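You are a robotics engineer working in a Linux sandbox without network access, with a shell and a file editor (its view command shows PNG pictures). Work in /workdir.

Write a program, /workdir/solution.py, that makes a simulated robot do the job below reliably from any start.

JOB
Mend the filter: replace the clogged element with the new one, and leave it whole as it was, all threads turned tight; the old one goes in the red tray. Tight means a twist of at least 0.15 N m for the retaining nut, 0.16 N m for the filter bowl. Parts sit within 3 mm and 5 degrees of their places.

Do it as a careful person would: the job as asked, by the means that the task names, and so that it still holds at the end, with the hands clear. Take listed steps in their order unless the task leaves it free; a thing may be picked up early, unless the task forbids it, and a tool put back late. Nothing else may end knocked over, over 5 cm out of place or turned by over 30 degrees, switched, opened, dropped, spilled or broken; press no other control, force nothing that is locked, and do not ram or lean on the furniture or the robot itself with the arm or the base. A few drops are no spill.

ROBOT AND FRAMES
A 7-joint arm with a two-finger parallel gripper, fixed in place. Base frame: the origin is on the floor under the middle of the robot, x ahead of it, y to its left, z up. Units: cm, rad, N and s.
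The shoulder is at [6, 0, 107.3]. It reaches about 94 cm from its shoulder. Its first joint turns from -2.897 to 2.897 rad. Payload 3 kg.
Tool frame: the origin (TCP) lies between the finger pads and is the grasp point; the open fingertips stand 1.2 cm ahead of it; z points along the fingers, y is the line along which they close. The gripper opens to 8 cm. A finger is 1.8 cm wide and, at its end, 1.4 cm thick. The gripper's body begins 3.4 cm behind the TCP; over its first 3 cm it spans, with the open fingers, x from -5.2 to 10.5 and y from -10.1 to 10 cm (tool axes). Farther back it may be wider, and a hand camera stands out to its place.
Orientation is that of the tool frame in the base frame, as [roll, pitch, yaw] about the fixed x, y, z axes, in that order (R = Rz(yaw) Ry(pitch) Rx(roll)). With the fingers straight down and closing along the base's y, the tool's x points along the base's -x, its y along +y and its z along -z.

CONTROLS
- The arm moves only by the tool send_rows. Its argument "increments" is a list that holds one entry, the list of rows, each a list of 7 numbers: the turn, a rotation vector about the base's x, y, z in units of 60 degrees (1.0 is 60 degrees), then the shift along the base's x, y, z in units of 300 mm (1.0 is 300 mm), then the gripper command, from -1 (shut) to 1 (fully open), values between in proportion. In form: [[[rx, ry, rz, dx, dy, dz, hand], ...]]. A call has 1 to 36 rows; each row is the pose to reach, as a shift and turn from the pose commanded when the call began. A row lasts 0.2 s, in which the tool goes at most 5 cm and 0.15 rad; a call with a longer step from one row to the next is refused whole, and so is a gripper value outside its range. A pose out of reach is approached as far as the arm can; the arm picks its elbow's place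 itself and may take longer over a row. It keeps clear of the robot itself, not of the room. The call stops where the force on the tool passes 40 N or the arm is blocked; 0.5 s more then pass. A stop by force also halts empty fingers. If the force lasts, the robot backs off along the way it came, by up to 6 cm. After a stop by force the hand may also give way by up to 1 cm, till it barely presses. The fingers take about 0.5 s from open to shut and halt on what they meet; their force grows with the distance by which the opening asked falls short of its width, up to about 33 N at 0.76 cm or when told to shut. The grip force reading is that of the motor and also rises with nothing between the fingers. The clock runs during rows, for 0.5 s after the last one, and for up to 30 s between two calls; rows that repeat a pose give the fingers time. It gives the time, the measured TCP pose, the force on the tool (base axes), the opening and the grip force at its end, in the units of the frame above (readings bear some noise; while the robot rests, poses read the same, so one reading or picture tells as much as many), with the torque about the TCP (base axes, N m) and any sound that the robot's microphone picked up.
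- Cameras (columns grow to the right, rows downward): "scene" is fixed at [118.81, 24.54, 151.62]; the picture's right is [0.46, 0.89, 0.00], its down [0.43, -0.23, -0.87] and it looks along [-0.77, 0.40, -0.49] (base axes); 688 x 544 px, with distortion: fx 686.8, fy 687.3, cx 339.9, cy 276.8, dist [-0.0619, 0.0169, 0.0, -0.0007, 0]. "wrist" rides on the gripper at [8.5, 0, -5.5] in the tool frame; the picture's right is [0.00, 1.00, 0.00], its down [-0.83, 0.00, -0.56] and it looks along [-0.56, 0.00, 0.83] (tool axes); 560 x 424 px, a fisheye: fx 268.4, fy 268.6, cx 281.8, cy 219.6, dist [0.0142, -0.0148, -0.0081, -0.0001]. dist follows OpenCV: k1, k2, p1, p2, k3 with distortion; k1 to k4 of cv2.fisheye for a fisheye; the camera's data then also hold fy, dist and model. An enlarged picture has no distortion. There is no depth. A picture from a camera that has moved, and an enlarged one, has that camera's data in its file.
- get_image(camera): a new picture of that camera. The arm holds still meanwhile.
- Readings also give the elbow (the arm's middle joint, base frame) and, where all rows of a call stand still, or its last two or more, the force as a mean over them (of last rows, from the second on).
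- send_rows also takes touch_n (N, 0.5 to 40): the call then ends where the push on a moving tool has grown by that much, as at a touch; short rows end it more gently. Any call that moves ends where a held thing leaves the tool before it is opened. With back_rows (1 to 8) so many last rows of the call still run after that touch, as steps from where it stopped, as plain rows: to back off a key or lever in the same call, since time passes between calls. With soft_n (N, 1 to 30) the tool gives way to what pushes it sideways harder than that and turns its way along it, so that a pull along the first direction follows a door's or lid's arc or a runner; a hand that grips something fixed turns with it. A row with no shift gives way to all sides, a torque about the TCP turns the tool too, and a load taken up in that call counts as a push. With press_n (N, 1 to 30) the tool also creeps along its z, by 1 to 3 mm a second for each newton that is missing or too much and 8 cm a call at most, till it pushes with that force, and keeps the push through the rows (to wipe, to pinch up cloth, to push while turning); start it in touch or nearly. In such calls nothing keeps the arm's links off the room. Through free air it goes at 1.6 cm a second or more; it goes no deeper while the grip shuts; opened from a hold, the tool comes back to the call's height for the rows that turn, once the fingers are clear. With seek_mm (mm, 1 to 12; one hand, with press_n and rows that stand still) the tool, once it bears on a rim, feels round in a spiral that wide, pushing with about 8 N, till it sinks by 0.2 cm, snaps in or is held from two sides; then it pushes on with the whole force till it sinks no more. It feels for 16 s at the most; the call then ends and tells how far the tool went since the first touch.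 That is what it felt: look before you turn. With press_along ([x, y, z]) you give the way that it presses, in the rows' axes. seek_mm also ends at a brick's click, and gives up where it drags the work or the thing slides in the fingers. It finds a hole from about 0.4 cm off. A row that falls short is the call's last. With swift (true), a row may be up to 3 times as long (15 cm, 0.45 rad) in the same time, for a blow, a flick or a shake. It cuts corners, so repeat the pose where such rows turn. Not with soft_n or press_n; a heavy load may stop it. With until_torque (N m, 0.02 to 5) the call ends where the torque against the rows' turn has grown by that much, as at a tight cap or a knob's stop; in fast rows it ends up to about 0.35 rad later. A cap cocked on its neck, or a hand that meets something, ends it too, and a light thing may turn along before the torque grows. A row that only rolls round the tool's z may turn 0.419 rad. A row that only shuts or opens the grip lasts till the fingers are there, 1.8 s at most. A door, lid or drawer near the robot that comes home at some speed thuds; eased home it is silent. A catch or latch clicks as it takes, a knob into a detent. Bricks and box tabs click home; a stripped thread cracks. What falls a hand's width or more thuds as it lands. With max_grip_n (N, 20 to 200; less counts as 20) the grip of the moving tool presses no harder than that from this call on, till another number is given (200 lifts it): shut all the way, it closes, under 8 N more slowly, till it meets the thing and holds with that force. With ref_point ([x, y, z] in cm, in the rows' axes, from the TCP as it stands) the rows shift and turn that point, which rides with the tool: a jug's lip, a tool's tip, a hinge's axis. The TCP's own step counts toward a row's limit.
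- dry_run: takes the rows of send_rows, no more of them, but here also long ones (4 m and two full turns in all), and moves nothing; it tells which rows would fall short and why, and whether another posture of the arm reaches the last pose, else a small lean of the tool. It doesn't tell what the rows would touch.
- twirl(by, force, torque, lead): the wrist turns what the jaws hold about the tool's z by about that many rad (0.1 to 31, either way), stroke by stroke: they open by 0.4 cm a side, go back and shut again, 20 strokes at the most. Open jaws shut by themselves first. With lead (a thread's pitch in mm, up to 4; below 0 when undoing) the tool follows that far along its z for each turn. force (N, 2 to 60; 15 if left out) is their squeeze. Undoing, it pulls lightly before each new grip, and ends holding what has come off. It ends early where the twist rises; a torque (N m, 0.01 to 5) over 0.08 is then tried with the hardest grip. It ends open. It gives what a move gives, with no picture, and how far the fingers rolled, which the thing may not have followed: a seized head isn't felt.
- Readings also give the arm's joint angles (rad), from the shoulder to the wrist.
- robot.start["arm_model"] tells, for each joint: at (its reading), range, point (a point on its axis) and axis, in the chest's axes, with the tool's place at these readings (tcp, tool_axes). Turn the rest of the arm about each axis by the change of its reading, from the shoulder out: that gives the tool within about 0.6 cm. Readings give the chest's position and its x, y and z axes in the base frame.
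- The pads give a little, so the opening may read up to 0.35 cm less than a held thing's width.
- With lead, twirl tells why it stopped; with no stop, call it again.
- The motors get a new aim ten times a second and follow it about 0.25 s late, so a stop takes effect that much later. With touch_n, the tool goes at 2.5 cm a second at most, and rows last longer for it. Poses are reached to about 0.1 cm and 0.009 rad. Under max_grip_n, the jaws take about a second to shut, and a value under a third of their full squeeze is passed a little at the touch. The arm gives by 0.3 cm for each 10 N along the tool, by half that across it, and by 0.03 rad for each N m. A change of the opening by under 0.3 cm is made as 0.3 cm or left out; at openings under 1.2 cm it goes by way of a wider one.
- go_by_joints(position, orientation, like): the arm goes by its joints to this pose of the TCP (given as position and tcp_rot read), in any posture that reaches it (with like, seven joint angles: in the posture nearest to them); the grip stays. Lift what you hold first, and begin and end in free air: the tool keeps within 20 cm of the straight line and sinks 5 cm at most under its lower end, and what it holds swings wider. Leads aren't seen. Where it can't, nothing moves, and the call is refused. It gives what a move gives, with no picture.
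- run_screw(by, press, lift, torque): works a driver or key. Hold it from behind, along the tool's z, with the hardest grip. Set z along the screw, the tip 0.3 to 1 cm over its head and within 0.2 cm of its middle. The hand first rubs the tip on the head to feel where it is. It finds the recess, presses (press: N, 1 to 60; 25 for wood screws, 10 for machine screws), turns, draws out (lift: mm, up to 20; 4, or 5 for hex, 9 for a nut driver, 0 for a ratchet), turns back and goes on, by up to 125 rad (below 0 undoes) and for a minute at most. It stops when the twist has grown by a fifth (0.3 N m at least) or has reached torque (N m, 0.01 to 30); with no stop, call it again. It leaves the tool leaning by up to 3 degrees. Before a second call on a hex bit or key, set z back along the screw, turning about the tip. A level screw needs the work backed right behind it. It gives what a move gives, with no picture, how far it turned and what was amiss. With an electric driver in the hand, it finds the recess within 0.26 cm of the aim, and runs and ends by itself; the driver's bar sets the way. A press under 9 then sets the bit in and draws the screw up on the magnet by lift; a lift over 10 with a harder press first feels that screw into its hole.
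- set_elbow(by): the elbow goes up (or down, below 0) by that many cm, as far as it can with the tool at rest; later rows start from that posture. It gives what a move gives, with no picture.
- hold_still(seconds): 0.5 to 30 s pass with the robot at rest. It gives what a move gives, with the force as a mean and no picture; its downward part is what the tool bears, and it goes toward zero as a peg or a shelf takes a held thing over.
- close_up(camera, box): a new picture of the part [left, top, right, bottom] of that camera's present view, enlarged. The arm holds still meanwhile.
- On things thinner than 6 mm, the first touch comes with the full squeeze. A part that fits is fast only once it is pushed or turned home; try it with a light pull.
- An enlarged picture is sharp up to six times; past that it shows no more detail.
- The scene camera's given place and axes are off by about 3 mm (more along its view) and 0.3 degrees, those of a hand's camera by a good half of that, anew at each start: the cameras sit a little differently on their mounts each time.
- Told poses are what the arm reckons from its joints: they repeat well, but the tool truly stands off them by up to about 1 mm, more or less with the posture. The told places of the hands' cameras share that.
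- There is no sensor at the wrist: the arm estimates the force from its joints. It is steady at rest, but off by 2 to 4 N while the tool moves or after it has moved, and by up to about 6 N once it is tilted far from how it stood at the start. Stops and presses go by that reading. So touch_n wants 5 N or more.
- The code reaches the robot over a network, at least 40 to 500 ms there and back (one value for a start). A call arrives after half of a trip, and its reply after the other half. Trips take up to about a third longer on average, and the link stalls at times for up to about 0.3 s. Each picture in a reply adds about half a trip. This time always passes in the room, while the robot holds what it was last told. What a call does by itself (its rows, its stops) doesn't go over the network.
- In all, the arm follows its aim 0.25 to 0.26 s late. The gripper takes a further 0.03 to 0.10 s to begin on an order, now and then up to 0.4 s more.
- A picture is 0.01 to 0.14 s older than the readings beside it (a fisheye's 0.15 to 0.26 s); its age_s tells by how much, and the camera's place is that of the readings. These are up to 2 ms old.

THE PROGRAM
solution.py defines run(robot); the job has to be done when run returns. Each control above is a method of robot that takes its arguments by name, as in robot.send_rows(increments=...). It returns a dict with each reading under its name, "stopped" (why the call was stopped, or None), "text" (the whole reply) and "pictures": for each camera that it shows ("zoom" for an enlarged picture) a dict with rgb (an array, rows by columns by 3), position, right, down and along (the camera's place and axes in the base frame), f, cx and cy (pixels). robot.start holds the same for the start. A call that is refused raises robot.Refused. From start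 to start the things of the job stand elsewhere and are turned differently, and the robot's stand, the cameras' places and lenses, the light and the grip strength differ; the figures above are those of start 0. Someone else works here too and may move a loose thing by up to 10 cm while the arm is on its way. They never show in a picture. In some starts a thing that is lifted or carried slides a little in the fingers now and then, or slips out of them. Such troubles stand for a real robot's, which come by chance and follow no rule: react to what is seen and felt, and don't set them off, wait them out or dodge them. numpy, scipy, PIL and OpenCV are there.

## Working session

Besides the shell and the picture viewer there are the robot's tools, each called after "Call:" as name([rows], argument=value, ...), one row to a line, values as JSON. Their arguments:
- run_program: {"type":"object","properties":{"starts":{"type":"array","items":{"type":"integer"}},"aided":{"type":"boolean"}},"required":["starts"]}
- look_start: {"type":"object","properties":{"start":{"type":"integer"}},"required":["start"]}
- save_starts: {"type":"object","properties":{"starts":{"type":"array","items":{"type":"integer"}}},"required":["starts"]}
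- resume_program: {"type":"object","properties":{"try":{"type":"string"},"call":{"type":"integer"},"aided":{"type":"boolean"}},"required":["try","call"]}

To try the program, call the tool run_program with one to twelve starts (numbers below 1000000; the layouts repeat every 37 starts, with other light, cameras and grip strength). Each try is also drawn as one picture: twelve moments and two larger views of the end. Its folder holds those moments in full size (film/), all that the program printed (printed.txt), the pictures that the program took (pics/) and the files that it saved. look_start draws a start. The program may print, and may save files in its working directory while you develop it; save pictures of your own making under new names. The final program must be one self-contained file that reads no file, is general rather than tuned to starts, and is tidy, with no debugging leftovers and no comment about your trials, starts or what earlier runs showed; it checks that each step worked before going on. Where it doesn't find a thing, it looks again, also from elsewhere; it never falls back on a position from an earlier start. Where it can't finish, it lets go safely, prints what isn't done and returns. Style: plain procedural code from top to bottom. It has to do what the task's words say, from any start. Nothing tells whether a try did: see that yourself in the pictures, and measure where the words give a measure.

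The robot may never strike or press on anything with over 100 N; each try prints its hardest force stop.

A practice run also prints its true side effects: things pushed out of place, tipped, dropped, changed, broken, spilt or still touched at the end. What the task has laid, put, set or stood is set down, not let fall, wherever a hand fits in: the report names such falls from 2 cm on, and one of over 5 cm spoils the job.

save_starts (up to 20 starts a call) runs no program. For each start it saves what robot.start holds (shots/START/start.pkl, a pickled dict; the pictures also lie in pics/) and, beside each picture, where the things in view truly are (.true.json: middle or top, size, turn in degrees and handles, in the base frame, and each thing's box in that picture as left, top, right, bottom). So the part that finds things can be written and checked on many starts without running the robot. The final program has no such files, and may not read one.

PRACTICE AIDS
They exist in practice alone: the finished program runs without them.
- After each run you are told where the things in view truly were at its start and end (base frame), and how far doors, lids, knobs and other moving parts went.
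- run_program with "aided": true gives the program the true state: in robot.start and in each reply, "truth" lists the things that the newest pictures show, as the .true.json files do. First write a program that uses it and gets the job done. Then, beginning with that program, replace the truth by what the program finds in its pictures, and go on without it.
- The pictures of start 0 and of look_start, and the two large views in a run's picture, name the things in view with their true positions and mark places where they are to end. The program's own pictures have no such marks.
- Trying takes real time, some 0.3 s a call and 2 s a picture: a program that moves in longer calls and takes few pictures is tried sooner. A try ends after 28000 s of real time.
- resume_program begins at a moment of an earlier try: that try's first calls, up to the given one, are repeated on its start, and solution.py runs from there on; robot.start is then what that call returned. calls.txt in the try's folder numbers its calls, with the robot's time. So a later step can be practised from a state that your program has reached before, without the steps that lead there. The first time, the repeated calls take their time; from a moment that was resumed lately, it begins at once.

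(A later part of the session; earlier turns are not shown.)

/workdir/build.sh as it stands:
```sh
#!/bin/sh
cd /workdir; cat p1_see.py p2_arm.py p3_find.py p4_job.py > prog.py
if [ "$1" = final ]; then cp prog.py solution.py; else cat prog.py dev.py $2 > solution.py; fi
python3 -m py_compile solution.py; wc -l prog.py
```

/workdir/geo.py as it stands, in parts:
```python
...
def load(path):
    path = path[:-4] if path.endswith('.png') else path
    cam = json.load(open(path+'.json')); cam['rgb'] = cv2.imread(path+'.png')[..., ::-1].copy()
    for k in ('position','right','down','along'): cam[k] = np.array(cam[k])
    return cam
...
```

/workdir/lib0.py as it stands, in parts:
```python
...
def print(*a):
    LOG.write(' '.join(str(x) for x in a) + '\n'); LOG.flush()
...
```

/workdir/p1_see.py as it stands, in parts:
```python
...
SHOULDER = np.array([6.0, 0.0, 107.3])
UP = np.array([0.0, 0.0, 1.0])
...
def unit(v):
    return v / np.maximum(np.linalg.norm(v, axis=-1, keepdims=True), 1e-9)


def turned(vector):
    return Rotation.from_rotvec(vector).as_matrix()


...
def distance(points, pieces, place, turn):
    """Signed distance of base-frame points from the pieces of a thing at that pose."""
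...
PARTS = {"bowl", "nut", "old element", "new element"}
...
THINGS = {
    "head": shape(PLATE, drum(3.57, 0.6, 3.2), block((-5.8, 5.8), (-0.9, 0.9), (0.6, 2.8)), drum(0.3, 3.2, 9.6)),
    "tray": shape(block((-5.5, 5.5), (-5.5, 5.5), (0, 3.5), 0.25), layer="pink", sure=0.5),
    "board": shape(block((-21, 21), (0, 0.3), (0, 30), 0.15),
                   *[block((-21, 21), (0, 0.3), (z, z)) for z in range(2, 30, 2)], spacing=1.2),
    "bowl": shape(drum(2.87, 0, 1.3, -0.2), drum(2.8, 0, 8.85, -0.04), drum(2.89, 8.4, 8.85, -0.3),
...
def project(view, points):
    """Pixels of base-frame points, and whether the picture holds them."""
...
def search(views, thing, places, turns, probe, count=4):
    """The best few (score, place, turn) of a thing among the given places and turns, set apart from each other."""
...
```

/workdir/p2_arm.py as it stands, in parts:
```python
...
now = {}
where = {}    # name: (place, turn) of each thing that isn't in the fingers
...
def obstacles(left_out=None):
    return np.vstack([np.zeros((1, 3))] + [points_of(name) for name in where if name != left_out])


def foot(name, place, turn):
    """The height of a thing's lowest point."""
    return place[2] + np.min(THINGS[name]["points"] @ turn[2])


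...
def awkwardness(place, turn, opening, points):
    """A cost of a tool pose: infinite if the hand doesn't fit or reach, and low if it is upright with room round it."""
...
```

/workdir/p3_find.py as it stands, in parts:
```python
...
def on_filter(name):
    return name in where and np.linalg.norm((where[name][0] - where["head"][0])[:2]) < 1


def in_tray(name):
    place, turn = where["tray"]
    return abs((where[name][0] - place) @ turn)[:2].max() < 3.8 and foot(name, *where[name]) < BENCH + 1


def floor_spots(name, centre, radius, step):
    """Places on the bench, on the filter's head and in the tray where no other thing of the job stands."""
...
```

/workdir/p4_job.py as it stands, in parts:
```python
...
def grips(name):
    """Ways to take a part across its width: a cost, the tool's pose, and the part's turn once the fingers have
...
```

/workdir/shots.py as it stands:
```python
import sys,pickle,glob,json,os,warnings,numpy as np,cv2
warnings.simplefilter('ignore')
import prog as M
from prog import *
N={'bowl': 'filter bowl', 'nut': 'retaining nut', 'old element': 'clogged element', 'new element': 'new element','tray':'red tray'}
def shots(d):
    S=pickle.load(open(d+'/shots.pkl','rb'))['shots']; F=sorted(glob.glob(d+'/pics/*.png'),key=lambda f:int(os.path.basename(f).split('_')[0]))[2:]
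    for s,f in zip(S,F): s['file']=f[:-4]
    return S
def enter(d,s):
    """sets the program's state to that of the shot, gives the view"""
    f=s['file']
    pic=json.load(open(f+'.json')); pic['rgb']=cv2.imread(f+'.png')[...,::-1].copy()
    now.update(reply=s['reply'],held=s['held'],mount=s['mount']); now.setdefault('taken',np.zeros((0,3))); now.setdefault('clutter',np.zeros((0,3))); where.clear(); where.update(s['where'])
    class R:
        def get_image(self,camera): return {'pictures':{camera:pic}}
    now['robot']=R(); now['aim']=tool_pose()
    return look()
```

View /workdir/runs/033_start643/film.png

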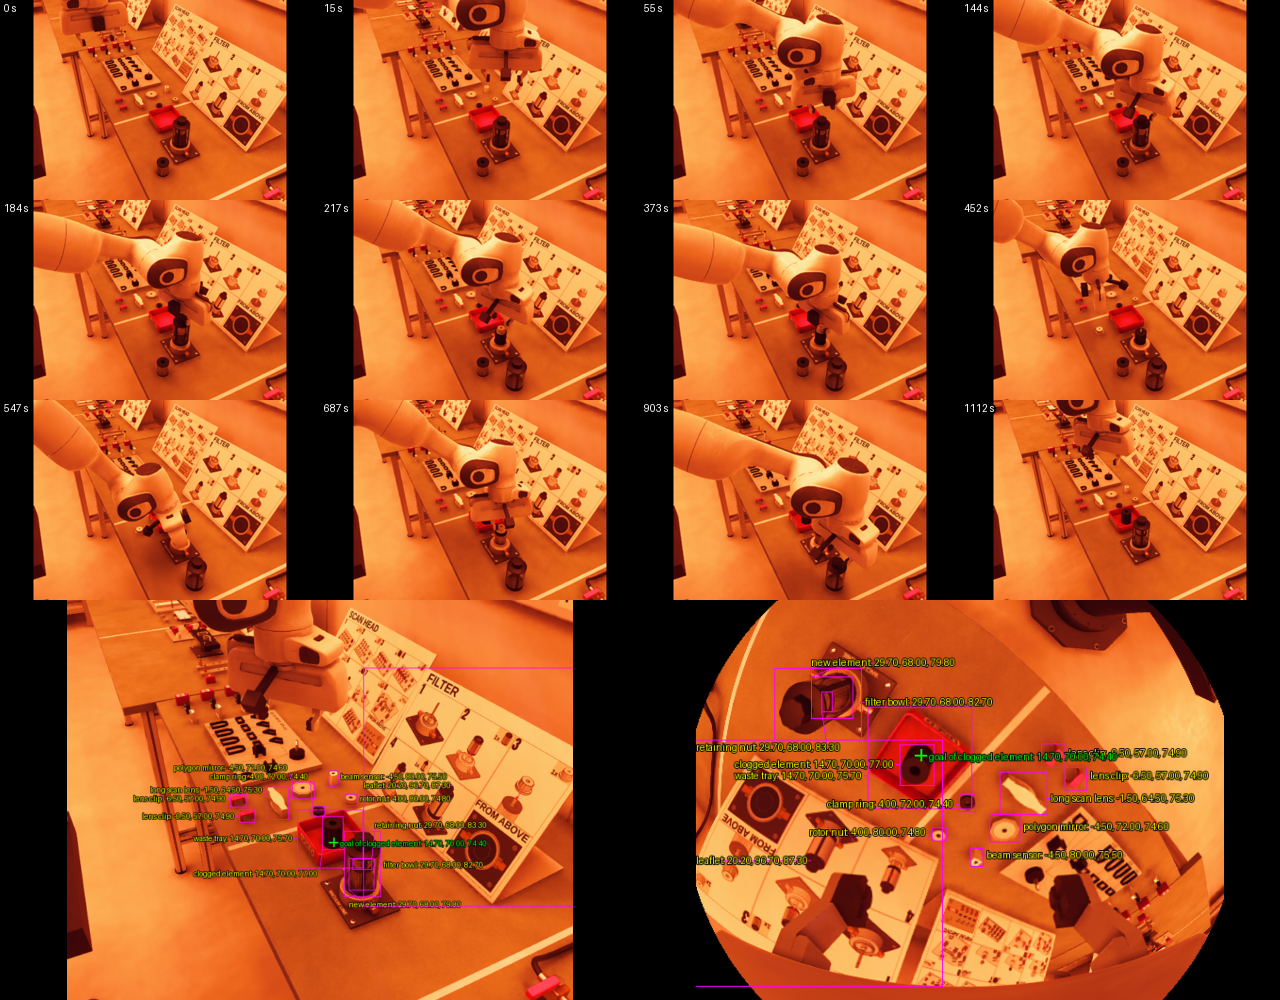

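```bash
cd /workdir; grep -H -E "spot new element.*tilt (8|9|17|18)[0-9]" runs/0[23]*/log.txt | sed 's/  */ /g' | cut -c1-190 | tail -8; grep -H -E "height new element.*tilt 1[78][0-9]" runs/0[123]*/log.txt | sed 's/  */ /g' | cut -c1-150 | tail; ls runs/033_start643 runs/033_start643/film; ls runs/033_start643/pics | wc -l; cat ov.py | head -30
```

```text
runs/031_start38/log.txt: 527.4 spot new element (0.80 [26.39, 63.75, 76.05] ax[-0.96, -0.27, -0.01]) true [26.4, 63.8, 76.0] tilt 90 yaw -74.0
runs/031_start38/log.txt: 609.6 spot new element (0.80 [29.3, 63.28, 75.98] ax[0.29, -0.96, 0.01]) true [29.3, 63.3, 76.0] tilt 90 yaw 17.0
runs/031_start38/log.txt: 681.0 spot new element (0.78 [28.73, 60.55, 76.03] ax[-0.27, -0.96, -0.0]) true [28.7, 60.6, 76.0] tilt 90 yaw -16.0
runs/033_start643:
calls.txt
film
film.png
pics
printed.txt
solution.py

runs/033_start643/film:
00_0s.png
01_15s.png
02_55s.png
03_144s.png
04_184s.png
05_217s.png
06_373s.png
07_452s.png
08_547s.png
09_687s.png
10_903s.png
11_1112s.png
190
import sys,time
from shots import *
out=[]
for a in sys.argv[1:]:
    d,r=a.split('@'); t,name=r.split(':'); name=name.replace('_',' '); d='runs/'+d
    s=[s for s in shots(d) if s['reply']['time_s']<float(t)+0.06 and s['camera']=='wrist'][-1]
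    v=enter(d,s); c=np.array(s['truth'][N[name]]['centre'])
    R=held_pose(*tool_pose())[1] if now['held'] and now['held'][0]==name else where[name][1] if name in where else LEVEL
    Z=5 if name=='nut' else 3; im=cv2.resize((255*(v['rgb']/255)**0.7).astype(np.uint8),None,fx=Z,fy=Z,interpolation=cv2.INTER_CUBIC)
    vv=seeing(name,[v])[0]
    P,n,tn=open_outline(vv,THINGS[name],c,R); a=agreement(vv,P,n,tn,0.13,'tone')/abs(tn)
    U,W,ok=project(v,P)
    for x,y,k in zip(U[ok],W[ok],a[ok]): cv2.circle(im,(int((x+.5)*Z),int((y+.5)*Z)),2,(0,255,0) if k>0.6 else (255,255,0) if k>0.2 else (0,120,255),-1)
    print(name,round(fine_match([vv],THINGS[name],c,R),2),len(P))
    u,w,_=project(v,c[None]); out.append(cv2.getRectSubPix(im,(400,400),(int(u[0]*Z),int(w[0]*Z))))
cv2.imwrite('v/a.png',np.hstack(out)[...,::-1])
```

```bash
cd /workdir && cat > v/sym.py <<'E'
import sys; sys.path.insert(0,'/workdir')
from shots import *
d='runs/031_start38'; out=[]
S=[s for s in shots(d) if s['camera']=='wrist' and 'new element' in s['truth']]
print([(round(s['reply']['time_s']),s['truth']['new element'].get('tilt')) for s in S if 480<s['reply']['time_s']<800][::3])
pick=[s for s in S if 80<(s['truth']['new element'].get('tilt') or 0)<100 and not s['held']]
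pick=sorted(pick,key=lambda s:np.linalg.norm(np.array(s['reply']['position'])-s['truth']['new element']['centre']))[:4]
for s in pick:
    v=enter(d,s); c=np.array(s['truth']['new element']['centre']); Z=3
    im=cv2.resize((255*(v['rgb']/255)**0.6).astype(np.uint8),None,fx=Z,fy=Z,interpolation=cv2.INTER_CUBIC)
    u,w,_=project(v,c[None]); out.append(cv2.getRectSubPix(im,(380,380),(int(u[0]*Z),int(w[0]*Z))))
cv2.imwrite('v/a.png',np.hstack(out)[...,::-1])
print(pick[0]['truth']['new element'])
E
python3 v/sym.py
```

```text
[(486, 0), (516, 90), (527, 90), (557, 90), (602, 90), (632, 90), (655, 128), (677, 90), (710, 90), (749, 0), (760, 0), (778, 0)]
{'name': 'new element', 'centre': [29.3, 63.3, 76.0], 'size': [4.0, 3.9, 5.2], 'yaw': 17.0, 'tilt': 90, 'foot_top_z': [73.3, 78.8]}
```

View /workdir/v/a.png

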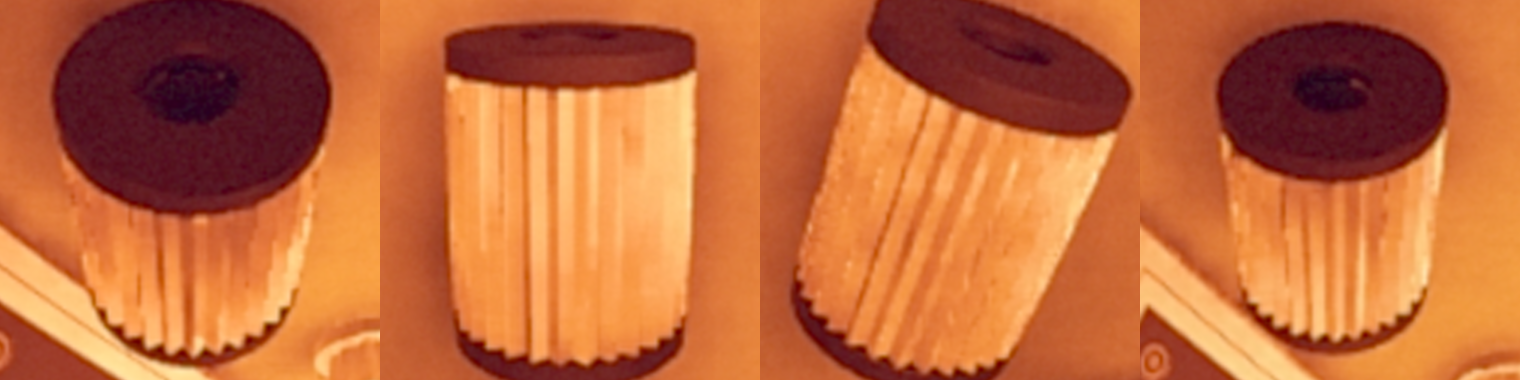

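Call:
run_program(starts=[38,57,44,60], aided=true)

```text
start 38: the program ran to its end; ended at 1083 s after 345 calls; force stops 0; side effects: none; picture: runs/034_start38/film.png
truly, at the start (base frame, cm): new element middle [34.2, 62.1, 76.6], turned -8.0 degrees; retaining nut middle [12.5, 62.4, 83.3], turned -45.0 degrees; filter bowl middle [12.5, 62.4, 82.7], turned -45.0 degrees; clogged element middle [12.5, 62.4, 79.8], turned -45.0 degrees; red tray top [3.3, 74.5, 74.4], turned 135.0 degrees; air supply lever middle [42.6, 48.0, 81.7], turned to 0.0 degrees (shut 0.0, open 90.0); hose plug middle [36.1, 35.1, 74.7], turned -133.0 degrees; hose plug middle [37.1, 39.5, 74.7], turned -133.0 degrees; hose plug middle [41.6, 40.6, 74.7], turned -133.0 degrees; hose plug middle [31.6, 34.0, 74.7], turned -133.0 degrees; hose plug middle [30.5, 29.6, 74.7], turned -133.0 degrees
truly, at the end (base frame, cm): new element middle [12.5, 62.4, 79.8], turned -38.0 degrees; retaining nut middle [12.5, 62.4, 83.3], turned 61.0 degrees; filter bowl middle [12.5, 62.4, 82.7], turned 161.0 degrees; clogged element middle [3.4, 74.5, 77.0], turned -45.0 degrees; red tray top [3.3, 74.5, 74.4], turned 135.0 degrees; waste tray middle [3.3, 74.5, 75.7], turned -45.0 degrees; clamp ring middle [-2.8, 83.4, 74.4], turned 135.0 degrees; lens clip middle [-16.6, 76.0, 74.9], turned -45.0 degrees; long scan lens middle [-12.0, 82.0, 75.3], turned -45.0 degrees; leaflet middle [24.0, 88.2, 87.3], turned -43.0 degrees; rotor nut middle [2.8, 89.1, 74.8], turned -45.0 degrees; lens clip middle [-20.9, 80.3, 74.9], turned -45.0 degrees; polygon mirror middle [-8.8, 89.4, 74.6], turned -45.0 degrees; beam sensor middle [-3.2, 95.1, 75.5], turned -45.0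 degrees
truly, parts that move: air supply lever turns from 0 (shut) to 90 (open) degrees: 0 at the start, 0 to 0 on the way, 0 at the end
Trying again, as the new element isn't where it was.
The filter is mended: new element in, nut and bowl tight, old element in the tray.

start 57: the program ran to its end; ended at 1115 s after 341 calls; force stops 0; side effects: none; picture: runs/034_start57/film.png
truly, at the start (base frame, cm): new element middle [61.9, 54.7, 76.6], turned -114.0 degrees; retaining nut middle [64.7, 43.0, 83.3], turned 0.0 degrees; filter bowl middle [64.7, 43.0, 82.7], turned 0.0 degrees; clogged element middle [64.7, 43.0, 79.8], turned 0.0 degrees; red tray top [49.7, 45.0, 74.4], turned 180.0 degrees; long scan lens middle [33.5, 39.5, 75.3], turned 0.0 degrees; lens clip middle [34.5, 32.0, 74.9], turned 0.0 degrees; lens clip middle [28.5, 32.0, 74.9], turned 0.0 degrees; polygon mirror middle [30.5, 47.0, 74.6], turned 0.0 degrees; clamp ring middle [39.0, 47.0, 74.4], turned 180.0 degrees; beam sensor middle [30.5, 55.0, 75.5], turned 0.0 degrees; waste tray middle [49.7, 45.0, 75.7], turned 0.0 degrees; rotor nut middle [39.0, 55.0, 74.8], turned 0.0 degrees; scan head plate middle [7.0, 45.0, 77.0], turned 0.0 degrees
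truly, at the end (base frame, cm): new element middle [64.7, 42.9, 79.8], turned -142.0 degrees; retaining nut middle [64.7, 43.0, 83.3], turned -49.0 degrees; filter bowl middle [64.7, 43.0, 82.7], turned 32.0 degrees; clogged element middle [49.6, 44.9, 77.0], turned 0.0 degrees; red tray top [49.7, 45.0, 74.4], turned 180.0 degrees; waste tray middle [49.7, 45.0, 75.7], turned 0.0 degrees; clamp ring middle [39.0, 47.0, 74.4], turned 180.0 degrees; rotor nut middle [39.0, 55.0, 74.8], turned 0.0 degrees; long scan lens middle [33.5, 39.5, 75.3], turned 0.0 degrees; lens clip middle [34.5, 32.0, 74.9], turned 0.0 degrees; polygon mirror middle [30.5, 47.0, 74.6], turned 0.0 degrees; beam sensor middle [30.5, 55.0, 75.5], turned 0.0 degrees; lens clip middle [28.5, 32.0, 74.9], turned 0.0 degrees; leaflet middle [54.2, 77.1, 87.3], turned 14.0 degrees
truly, parts that move: air supply lever turns from 0 (shut) to 90 (open) degrees: 0 at the start, 0 to 0 on the way, 0 at the end
Trying again, as the bowl isn't where it was.
The filter is mended: new element in, nut and bowl tight, old element in the tray.

start 44: the program ran to its end; ended at 1079 s after 338 calls; force stops 0; side effects: none; picture: runs/034_start44/film.png
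truly, at the start (base frame, cm): new element middle [44.8, 69.3, 76.6], turned 30.0 degrees; retaining nut middle [19.7, 73.0, 83.3], turned 0.0 degrees; filter bowl middle [19.7, 73.0, 82.7], turned 0.0 degrees; clogged element middle [19.7, 73.0, 79.8], turned 0.0 degrees; red tray top [4.7, 75.0, 74.4], turned 180.0 degrees
truly, at the end (base frame, cm): new element middle [19.8, 73.0, 79.8], turned 45.0 degrees; retaining nut middle [19.7, 73.0, 83.3], turned -140.0 degrees; filter bowl middle [30.7, 76.6, 76.9], turned -155.0 degrees; clogged element middle [4.8, 75.1, 77.0], turned 15.0 degrees; red tray top [4.7, 75.0, 74.4], turned 180.0 degrees; waste tray middle [4.7, 75.0, 75.7], turned 0.0 degrees; hose plug middle [53.3, 66.4, 74.7], turned -88.0 degrees; air supply lever middle [51.2, 84.0, 81.7], turned to 0.0 degrees (shut 0.0, open 90.0); hose plug middle [55.7, 62.5, 74.7], turned -88.0 degrees; hose plug middle [53.3, 74.2, 74.7], turned -88.0 degrees; hose plug middle [55.7, 70.3, 74.7], turned -88.0 degrees
truly, parts that move: air supply lever turns from 0 (shut) to 90 (open) degrees: 0 at the start, 0 to 0 on the way, 0 at the end
Trying again, as the bowl slipped out of the fingers.
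Trying again, as the nut isn't where it was.
Trying again, as the hand had no room to take the bowl.
Trying again, as the hand had no room to take the bowl.
Trying again, as the hand had no room to take the bowl.
Trying again, as the hand had no room to take the bowl.
Trying again, as the hand had no room to take the bowl.
Stopped, as the hand had no room to take the bowl. Not done: screw the bowl tight; check that the old element is still in the tray.

start 60: the program ran to its end; ended at 1075 s after 344 calls; force stops 0; side effects: none; picture: runs/034_start60/film.png
truly, at the start (base frame, cm): new element middle [56.0, 63.2, 76.6], turned 109.0 degrees; retaining nut middle [29.7, 73.0, 83.3], turned 0.0 degrees; filter bowl middle [29.7, 73.0, 82.7], turned 0.0 degrees; clogged element middle [29.7, 73.0, 79.8], turned 0.0 degrees; red tray top [14.7, 75.0, 74.4], turned -180.0 degrees
truly, at the end (base frame, cm): new element middle [29.7, 73.0, 79.8], turned 109.0 degrees; retaining nut middle [29.7, 73.0, 83.3], turned -106.0 degrees; filter bowl middle [29.7, 73.0, 82.7], turned 11.0 degrees; clogged element middle [14.6, 75.1, 77.0], turned 0.0 degrees; red tray top [14.7, 75.0, 74.4], turned 180.0 degrees; lens clip middle [-0.5, 62.0, 74.9], turned 0.0 degrees; waste tray middle [14.7, 75.0, 75.7], turned 0.0 degrees; long scan lens middle [-1.5, 69.5, 75.3], turned 0.0 degrees; clamp ring middle [4.0, 77.0, 74.4], turned -180.0 degrees; lens clip middle [-6.5, 62.0, 74.9], turned 0.0 degrees; polygon mirror middle [-4.5, 77.0, 74.6], turned 0.0 degrees; rotor nut middle [4.0, 85.0, 74.8], turned 0.0 degrees; beam sensor middle [-4.5, 85.0, 75.5], turned 0.0 degrees
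truly, parts that move: air supply lever turns from 0 (shut) to 90 (open) degrees: 0 at the start, 0 to 0 on the way, 0 at the end
The filter is mended: new element in, nut and bowl tight, old element in the tray.
```

```bash
cd /workdir && ls runs/034_start44/pics | tail -4; tail -22 runs/034_start44/calls.txt | tr '\n' ';'; cat resume.py; cat shots.py; python3 - <<'E'
from PIL import Image
im=Image.open('/workdir/runs/034_start44/film.png'); print(im.size)
im.crop((0,600,1280,1000)).save('/workdir/v/a.png')
E
```

```text
363_wrist.json
363_wrist.png
365_wrist.json
365_wrist.png
317 998.5 s send_rows;318 999.6 s send_rows;319 999.8 s get_image;320 1002.9 s send_rows;321 1003.2 s get_image;322 1006.3 s send_rows;323 1006.4 s get_image;324 1009.5 s send_rows;325 1009.7 s get_image;326 1036.3 s send_rows;327 1037.3 s send_rows;328 1038.4 s send_rows;329 1038.5 s get_image;330 1041.7 s send_rows;331 1041.9 s get_image;332 1045.0 s send_rows;333 1045.2 s get_image;334 1048.3 s send_rows;335 1048.5 s get_image;336 1074.2 s send_rows;337 1075.2 s send_rows;338 1079.3 s send_rows;"""resume.py run call [python]: builds solution.py that goes on from that call of that run"""
import sys,pickle,base64,os
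d,call='runs/'+sys.argv[1],int(sys.argv[2])
P=pickle.load(open(d+'/shots.pkl','rb')); s=[s for s in P['shots'] if s['n']<=call][-1]
print(s['n'],s['reply']['time_s'],s['held'] and s['held'][0],{k:v[0].round(1).tolist() for k,v in s['where'].items()})
blob=base64.b64encode(pickle.dumps(dict(where=s['where'],held=s['held'],mount=s['mount'],taken=P['taken'],clutter=P['clutter']))).decode()
open('/tmp/res.py','w').write('''
import base64 as _b
def survey():
    S=_pickle.loads(_b.b64decode(%r))
    where.update(S.pop('where')); now.update(S); now['opening']=0 if now['held'] else now['reply']['opening']
    %s
_discard=discard
def discard(name):
    if not in_tray(name): _discard(name)
'''%(blob,sys.argv[3] if len(sys.argv)>3 else 'pass'))
os.system('./build.sh x /tmp/res.py')
import sys,pickle,glob,json,os,warnings,numpy as np,cv2
warnings.simplefilter('ignore')
import prog as M
from prog import *
N={'bowl': 'filter bowl', 'nut': 'retaining nut', 'old element': 'clogged element', 'new element': 'new element','tray':'red tray'}
def shots(d):
    S=pickle.load(open(d+'/shots.pkl','rb'))['shots']; F=sorted(glob.glob(d+'/pics/*.png'),key=lambda f:int(os.path.basename(f).split('_')[0]))[2:]
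    for s,f in zip(S,F): s['file']=f[:-4]
    return S
def enter(d,s):
    """sets the program's state to that of the shot, gives the view"""
    f=s['file']
    pic=json.load(open(f+'.json')); pic['rgb']=cv2.imread(f+'.png')[...,::-1].copy()
    now.update(reply=s['reply'],held=s['held'],mount=s['mount']); now.setdefault('taken',np.zeros((0,3))); now.setdefault('clutter',np.zeros((0,3))); where.clear(); where.update(s['where'])
    class R:
        def get_image(self,camera): return {'pictures':{camera:pic}}
    now['robot']=R(); now['aim']=tool_pose()
    return look()
(1280, 1000)
```

View /workdir/v/a.png

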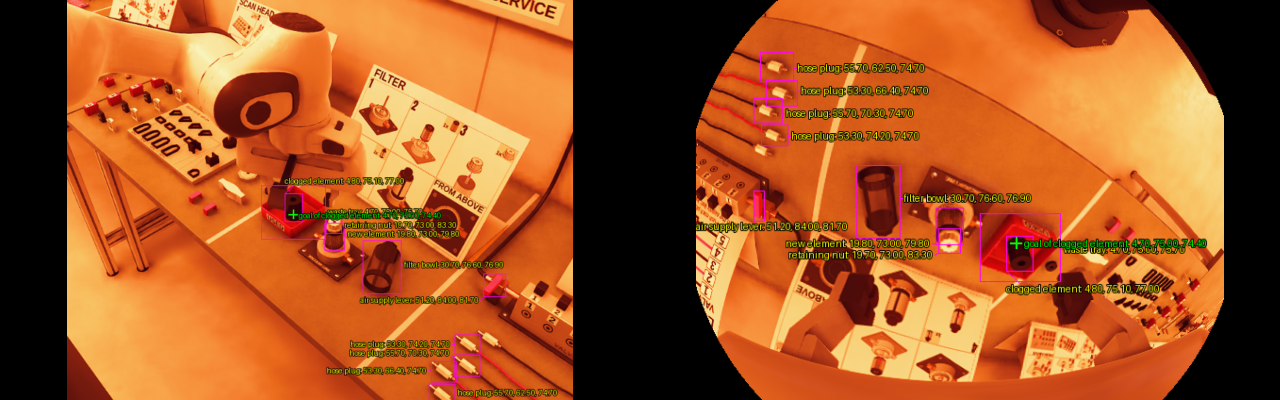

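```bash
cd /workdir && cat > mc.py <<'E'
"""mc.py n: how often a fallen part has no grip"""
import sys,pickle,glob,time,collections
from shots import *
rng=np.random.default_rng(1); n=int(sys.argv[1]); res=collections.defaultdict(list); bad=[]
for d in sorted(glob.glob('runs/032_*')+glob.glob('runs/031_*')):
    P=pickle.load(open(d+'/shots.pkl','rb')); S=P['shots']
    for name in sys.argv[2:] or ('bowl','nut','new element'):
        name=name.replace('_',' ')
        s=[s for s in S if s['held'] and s['held'][0]==name][-1]
        now.update(reply=s['reply'],held=None,taken=P['taken'],clutter=P['clutter'],barred=[]); 
        k=0
        while k<n:
            where.clear(); where.update(s['where']); axis,turn=where['head']
            spots=floor_spots(name,axis,18,0.5); spots=spots[(spots-axis)@turn[:,1]>-14]; p=spots[rng.integers(len(spots))]
            tilt,h=THINGS[name]['rests'][rng.integers(len(THINGS[name]['rests']))]
            R=turned(UP*rng.uniform(0,6.28))@turned([tilt,0,0]); p=p+h*UP
            pts=p+THINGS[name]['points']@R.T
            if min(distance(pts,THINGS[o]['pieces'],*where[o]).min() for o in where)<-0.05: continue
            k+=1; where[name]=(p,R); points=obstacles(name); ok=False
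            for g in grips(name):
                w=g[4] if len(g)>4 else THINGS[name]['width']
                if awkwardness(g[1],g[2],min(8,w+2.4),points)<np.inf: ok=True; break
            res[name,round(tilt,1)].append(ok)
            if not ok:
                rel=(p-axis)@turn; bad.append((name,round(tilt,1),d[5:],rel.round(1).tolist(),(R[:,2]@turn).round(1).tolist(),round(np.linalg.norm((p-SHOULDER)[:2]),1),
                   {o:round(float(distance(pts,THINGS[o]['pieces'],*where[o]).min()),1) for o in where if o!=name and distance(pts,THINGS[o]['pieces'],*where[o]).min()<6}))
for k,v in sorted(res.items()): print(k,len(v),'no grip %.0f%%'%(100-100*np.mean(v)))
pickle.dump(bad,open('v/bad.pkl','wb'))
E
time python3 mc.py 20; python3 - <<'E'
import pickle
b=pickle.load(open('/workdir/v/bad.pkl','rb'))
import collections
c=collections.Counter()
for x in b:
    c[x[0],x[1],'far' if x[5]>82 else 'near', min(x[6],key=x[6].get) if x[6] else None]+=1
for k,v in sorted(c.items(),key=str): print(k,v)
E
```

```text
('bowl', 0) 235 no grip 3%
('bowl', 1.6) 165 no grip 31%
('new element', 0) 210 no grip 18%
('new element', 1.6) 190 no grip 38%
('nut', 0) 123 no grip 38%
('nut', 1.7) 147 no grip 43%
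('nut', 3.1) 130 no grip 48%
('bowl', 0, 'far', 'board') 6
('bowl', 0, 'far', 'head') 1
('bowl', 0, 'far', None) 1
('bowl', 1.6, 'far', 'board') 10
('bowl', 1.6, 'far', 'head') 21
('bowl', 1.6, 'far', 'tray') 5
('bowl', 1.6, 'far', None) 2
('bowl', 1.6, 'near', 'board') 3
('bowl', 1.6, 'near', 'head') 8
('bowl', 1.6, 'near', 'tray') 2
('new element', 0, 'far', 'board') 15
('new element', 0, 'far', 'bowl') 1
('new element', 0, 'far', 'head') 5
('new element', 0, 'far', 'tray') 2
('new element', 0, 'far', None) 6
('new element', 0, 'near', 'bowl') 7
('new element', 0, 'near', 'head') 2
('new element', 1.6, 'far', 'board') 16
('new element', 1.6, 'far', 'bowl') 4
('new element', 1.6, 'far', 'head') 15
('new element', 1.6, 'far', 'tray') 6
('new element', 1.6, 'far', None) 5
('new element', 1.6, 'near', 'board') 1
('new element', 1.6, 'near', 'bowl') 14
('new element', 1.6, 'near', 'head') 10
('new element', 1.6, 'near', 'tray') 2
('nut', 0, 'far', 'board') 7
('nut', 0, 'far', 'head') 5
('nut', 0, 'far', 'tray') 4
('nut', 0, 'far', None) 4
('nut', 0, 'near', 'bowl') 9
('nut', 0, 'near', 'head') 15
('nut', 0, 'near', 'tray') 3
('nut', 1.7, 'far', 'board') 11
('nut', 1.7, 'far', 'head') 14
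('nut', 1.7, 'far', 'tray') 3
('nut', 1.7, 'far', None) 6
('nut', 1.7, 'near', 'board') 3
('nut', 1.7, 'near', 'bowl') 8
('nut', 1.7, 'near', 'head') 15
('nut', 1.7, 'near', 'tray') 3
('nut', 3.1, 'far', 'board') 16
('nut', 3.1, 'far', 'head') 15
('nut', 3.1, 'far', 'tray') 2
('nut', 3.1, 'far', None) 6
('nut', 3.1, 'near', 'bowl') 12
('nut', 3.1, 'near', 'head') 9
('nut', 3.1, 'near', 'tray') 2
real	0m55.175s
user	0m55.190s
sys	0m0.104s
```

```bash
cd /workdir && cat > mc2.py <<'E'
import sys,pickle,glob,time,collections
from shots import *
def ways(name):
    thing,(place,turn)=THINGS[name],where[name]
    if abs(turn[2,2])>0.7: return
    ax=turn[:,2]; flat=unit(np.cross(UP,ax)); floor=foot(name,place,turn)
    W={'bowl':[('body',-4,5.7),('body',-1.5,5.7),('body',2,5.7),('knob',5,3.3)],'new element':[('el',-1.6,3.95),('el',0,3.95),('el',1.6,3.95)],'nut':[('nut',0.75,2.5)]}[name]
    for roll in (0,0.25,-0.25,0.4,-0.4):
      for tag,off,w in W:
        down=turned(ax*roll)@-UP; c=turned(ax*roll)@flat; op=min(8,w+2.0)
        depth=min(1.2,(place[2]-floor-0.15-(op/2+1.4)*abs(np.sin(roll)))/np.cos(roll))
        if depth<0.35: continue
        tips=place+off*ax+depth*down
        for side in (1,-1):
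            for lean in np.radians(np.arange(-50,51,10)):
                along=turned(side*c*lean)@down
                yield '%s r%.2f'%(tag,abs(roll)),tips-(1.2*np.cos(lean)+0.9*abs(np.sin(lean)))*down,np.c_[np.cross(side*c,along),side*c,along],op
    if name=='new element':
        for side in (1,-1):
            for lean in np.radians(np.arange(-50,51,10)):
                c=side*ax; along=turned(c*lean)@-UP
                yield 'ends',place+0.3*UP,np.c_[np.cross(c,along),c,along],7.4
rng=np.random.default_rng(1); n=int(sys.argv[1]); res=collections.Counter(); tot=collections.Counter(); bad=[]
for d in sorted(glob.glob('runs/032_*')+glob.glob('runs/031_*')):
    P=pickle.load(open(d+'/shots.pkl','rb')); S=P['shots']
    for name in ('bowl','nut','new element'):
        s=[s for s in S if s['held'] and s['held'][0]==name][-1]
        now.update(reply=s['reply'],held=None,taken=P['taken'],clutter=P['clutter'],barred=[]); k=0
        while k<n:
            where.clear(); where.update(s['where']); axis,turn=where['head']
            spots=floor_spots(name,axis,14,0.5); spots=spots[np.linalg.norm((spots-SHOULDER)[:,:2],axis=1)<85]; p=spots[rng.integers(len(spots))]
            tilt,h=THINGS[name]['rests'][rng.integers(len(THINGS[name]['rests']))]
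            R=turned(UP*rng.uniform(0,6.28))@turned([tilt,0,0]); p=p+h*UP
            pts=p+THINGS[name]['points']@R.T
            if min(distance(pts,THINGS[o]['pieces'],*where[o]).min() for o in where)<-0.05: continue
            k+=1; where[name]=(p,R); key=(name,round(tilt,1)); tot[key]+=1
            def anyg(): 
                points=obstacles(name); return any(awkwardness(g[1],g[2],THINGS[name]['width']+2.4,points)<np.inf for g in grips(name))
            if anyg(): continue
            res[key,'none now']+=1
            for o in PARTS-{name}:
                if not on_filter(o) and not in_tray(o): where.pop(o)
            if anyg(): continue
            res[key,'none after make_room']+=1
            points=obstacles(name); tag=next((t for t,tcp,T,op in ways(name) if awkwardness(tcp,T,op,points)<np.inf),None)
            if tag is None:
                keep=dict(where); where.pop('tray'); 
                if anyg(): tag='(tray gone)'
                else:
                    where.update(keep)
                    for o in PARTS-{name}:
                        if on_filter(o): where.pop(o)
                    if anyg(): tag='(filter bare)'
                where.update(keep)
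            res[key,'-> %s'%tag]+=1
            if tag is None: bad.append((key,((p-axis)@turn).round(1).tolist(),round(np.linalg.norm((p-SHOULDER)[:2]),1),round(np.linalg.norm((axis-SHOULDER)[:2]),1)))
for key in sorted(tot): print(key,tot[key],{t:v for (k,t),v in sorted(res.items()) if k==key})
pickle.dump(bad,open('v/bad.pkl','wb'))
E
time python3 mc2.py 24; python3 -c "
import pickle
b=pickle.load(open('/workdir/v/bad.pkl','rb'))
for x in [x for x in b if x[0][0]=='nut' and x[0][1]!=1.7][::3]: print(x)"
```

```text
('bowl', 0) 261 {}
('bowl', 1.6) 219 {'-> (filter bare)': 2, '-> None': 12, '-> body r0.00': 45, '-> body r0.25': 8, '-> body r0.40': 4, '-> knob r0.25': 1, 'none after make_room': 72, 'none now': 72}
('new element', 0) 262 {'-> None': 1, 'none after make_room': 1, 'none now': 20}
('new element', 1.6) 218 {'-> None': 16, '-> el r0.25': 1, '-> ends': 7, 'none after make_room': 24, 'none now': 50}
('nut', 0) 147 {'-> (filter bare)': 7, '-> (tray gone)': 1, '-> None': 13, 'none after make_room': 21, 'none now': 38}
('nut', 1.7) 169 {'-> (filter bare)': 5, '-> (tray gone)': 2, '-> None': 25, '-> nut r0.25': 4, 'none after make_room': 36, 'none now': 60}
('nut', 3.1) 164 {'-> (filter bare)': 8, '-> (tray gone)': 2, '-> None': 17, 'none after make_room': 27, 'none now': 54}
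(('nut', 3.1), [-5.5, 3.5, 1.5], np.float64(72.7), np.float64(70.5))
(('nut', 3.1), [4.0, 4.5, 1.5], np.float64(84.5), np.float64(79.3))
(('nut', 3.1), [8.0, 2.5, 0.9], np.float64(83.5), np.float64(79.3))
(('nut', 3.1), [-7.5, 7.5, 0.9], np.float64(81.0), np.float64(74.5))
(('nut', 3.1), [4.5, 8.0, 0.9], np.float64(84.4), np.float64(75.5))
(('nut', 0), [-6.5, 7.5, 0.9], np.float64(82.3), np.float64(76.7))
(('nut', 3.1), [4.5, -2.5, 1.5], np.float64(73.4), np.float64(73.8))
(('nut', 3.1), [4.5, 3.0, 1.5], np.float64(83.0), np.float64(79.2))
(('nut', 0), [-5.0, -3.0, 1.5], np.float64(65.1), np.float64(68.5))
(('nut', 3.1), [-3.5, 9.0, 0.9], np.float64(84.4), np.float64(76.7))
real	1m58.701s
user	1m58.761s
sys	0m0.048s
```

```bash
cd /workdir && cat drop.py; python3 - <<'E'
import glob,re,numpy as np
for d in sorted(glob.glob('runs/0[123]*')):
    if d[5:8] in ('021',): continue
    try: L=open(d+'/log.txt').read().split('\n')
    except: continue
    ax=next((re.search(r'filter \[([^\]]*)\]',l) for l in L if ' filter [' in l),None)
    if not ax: continue
    ax=np.array(eval(ax.group(1)))
    for i,l in enumerate(L):
        if '* send_rows' in l and 'left the tool' in l:
            p=np.array([float(x) for x in re.search(r'\(([^)]*)\)',l).group(1).split()])
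            nx=next((m for m in L[i:i+40] if ' spot ' in m and 'true' in m and 'tray' not in m),'')
            m=re.search(r'spot (.*?) \(.*true \[([^\]]*)\] tilt (\S+)',nx)
            if m:
                q=np.array(eval(m.group(2))); print(d[5:],m.group(1)[:7],'tcp r%.0f z%.0f'%(np.linalg.norm((p-ax)[:2]),p[2]-74),'-> r%.0f z%.1f t%s moved %.0f'%(np.linalg.norm((q-ax)[:2]),q[2]-74,m.group(3),np.linalg.norm((q-p)[:2])),end=' | ')
E
```

```text
_rng = [None]; _dropped = set(); _DROP = {'bowl', 'nut', 'old element', 'new element'}
_line_up = line_up
def line_up(target):
    name = now['held'][0]
    if _rng[0] is None: _rng[0] = np.random.default_rng(int(abs(where['head'][0]).sum() * 1e4))
    if name in _DROP and name not in _dropped:
        _dropped.add(name); r = _rng[0]
        axis = where['head'][0]; p, R = now['aim']
        spot = target if np.linalg.norm((target - axis)[:2]) > 1 else axis + 8 * unit(free_spot(name) - axis)
        share = r.uniform(0.6, 1); spot = axis + share * (spot - axis)
        lean = turned(np.cross(UP, unit((p - SHOULDER) * [1, 1, 0])) * -r.uniform(0.1, 0.6))
        move(np.r_[spot[:2], p[2] + 1], lean @ R)
        _log('DROP', name, held_pose(*tool_pose()))
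        call('send_rows', increments=[[[0] * 6 + [1]] * 4 + [[0] * 6 + [-1]] * 4])
        move()
    return _line_up(target)
017_start0 new ele tcp r13 z16 -> r13 z2.6 t0 moved 1 | 018_start0 bowl tcp r0 z21 -> r0 z9.3 t0 moved 0 | 018_start27 nut tcp r16 z12 -> r15 z1.4 t99 moved 1 | 018_start27 nut tcp r16 z10 -> r10 z0.9 t0 moved 6 | 018_start27 nut tcp r6 z14 -> r13 z1.4 t99 moved 7 | 026_start24 bowl tcp r16 z18 -> r16 z5.5 t0 moved 0 | 026_start24 nut tcp r14 z10 -> r17 z0.9 t180 moved 4 | 026_start24 new ele tcp r17 z11 -> r17 z2.6 t0 moved 1 | 026_start24 new ele tcp r17 z16 -> r16 z2.6 t0 moved 1 | 026_start24 new ele tcp r16 z10 -> r16 z2.6 t0 moved 0 | 026_start24 new ele tcp r16 z16 -> r16 z2.6 t0 moved 1 | 026_start24 nut tcp r17 z14 -> r14 z0.9 t180 moved 4 | 026_start24 nut tcp r7 z14 -> r10 z1.4 t99 moved 3 | 026_start26 bowl tcp r17 z20 -> r17 z5.5 t0 moved 0 | 031_start38 new ele tcp r6 z15 -> r14 z2.0 t90 moved 8 | 031_start57 nut tcp r17 z12 -> r18 z0.9 t180 moved 2 | 031_start60 new ele tcp r28 z11 -> r29 z2.6 t0 moved 6 | 032_start68 bowl tcp r16 z17 -> r16 z5.5 t0 moved 0 | 
```

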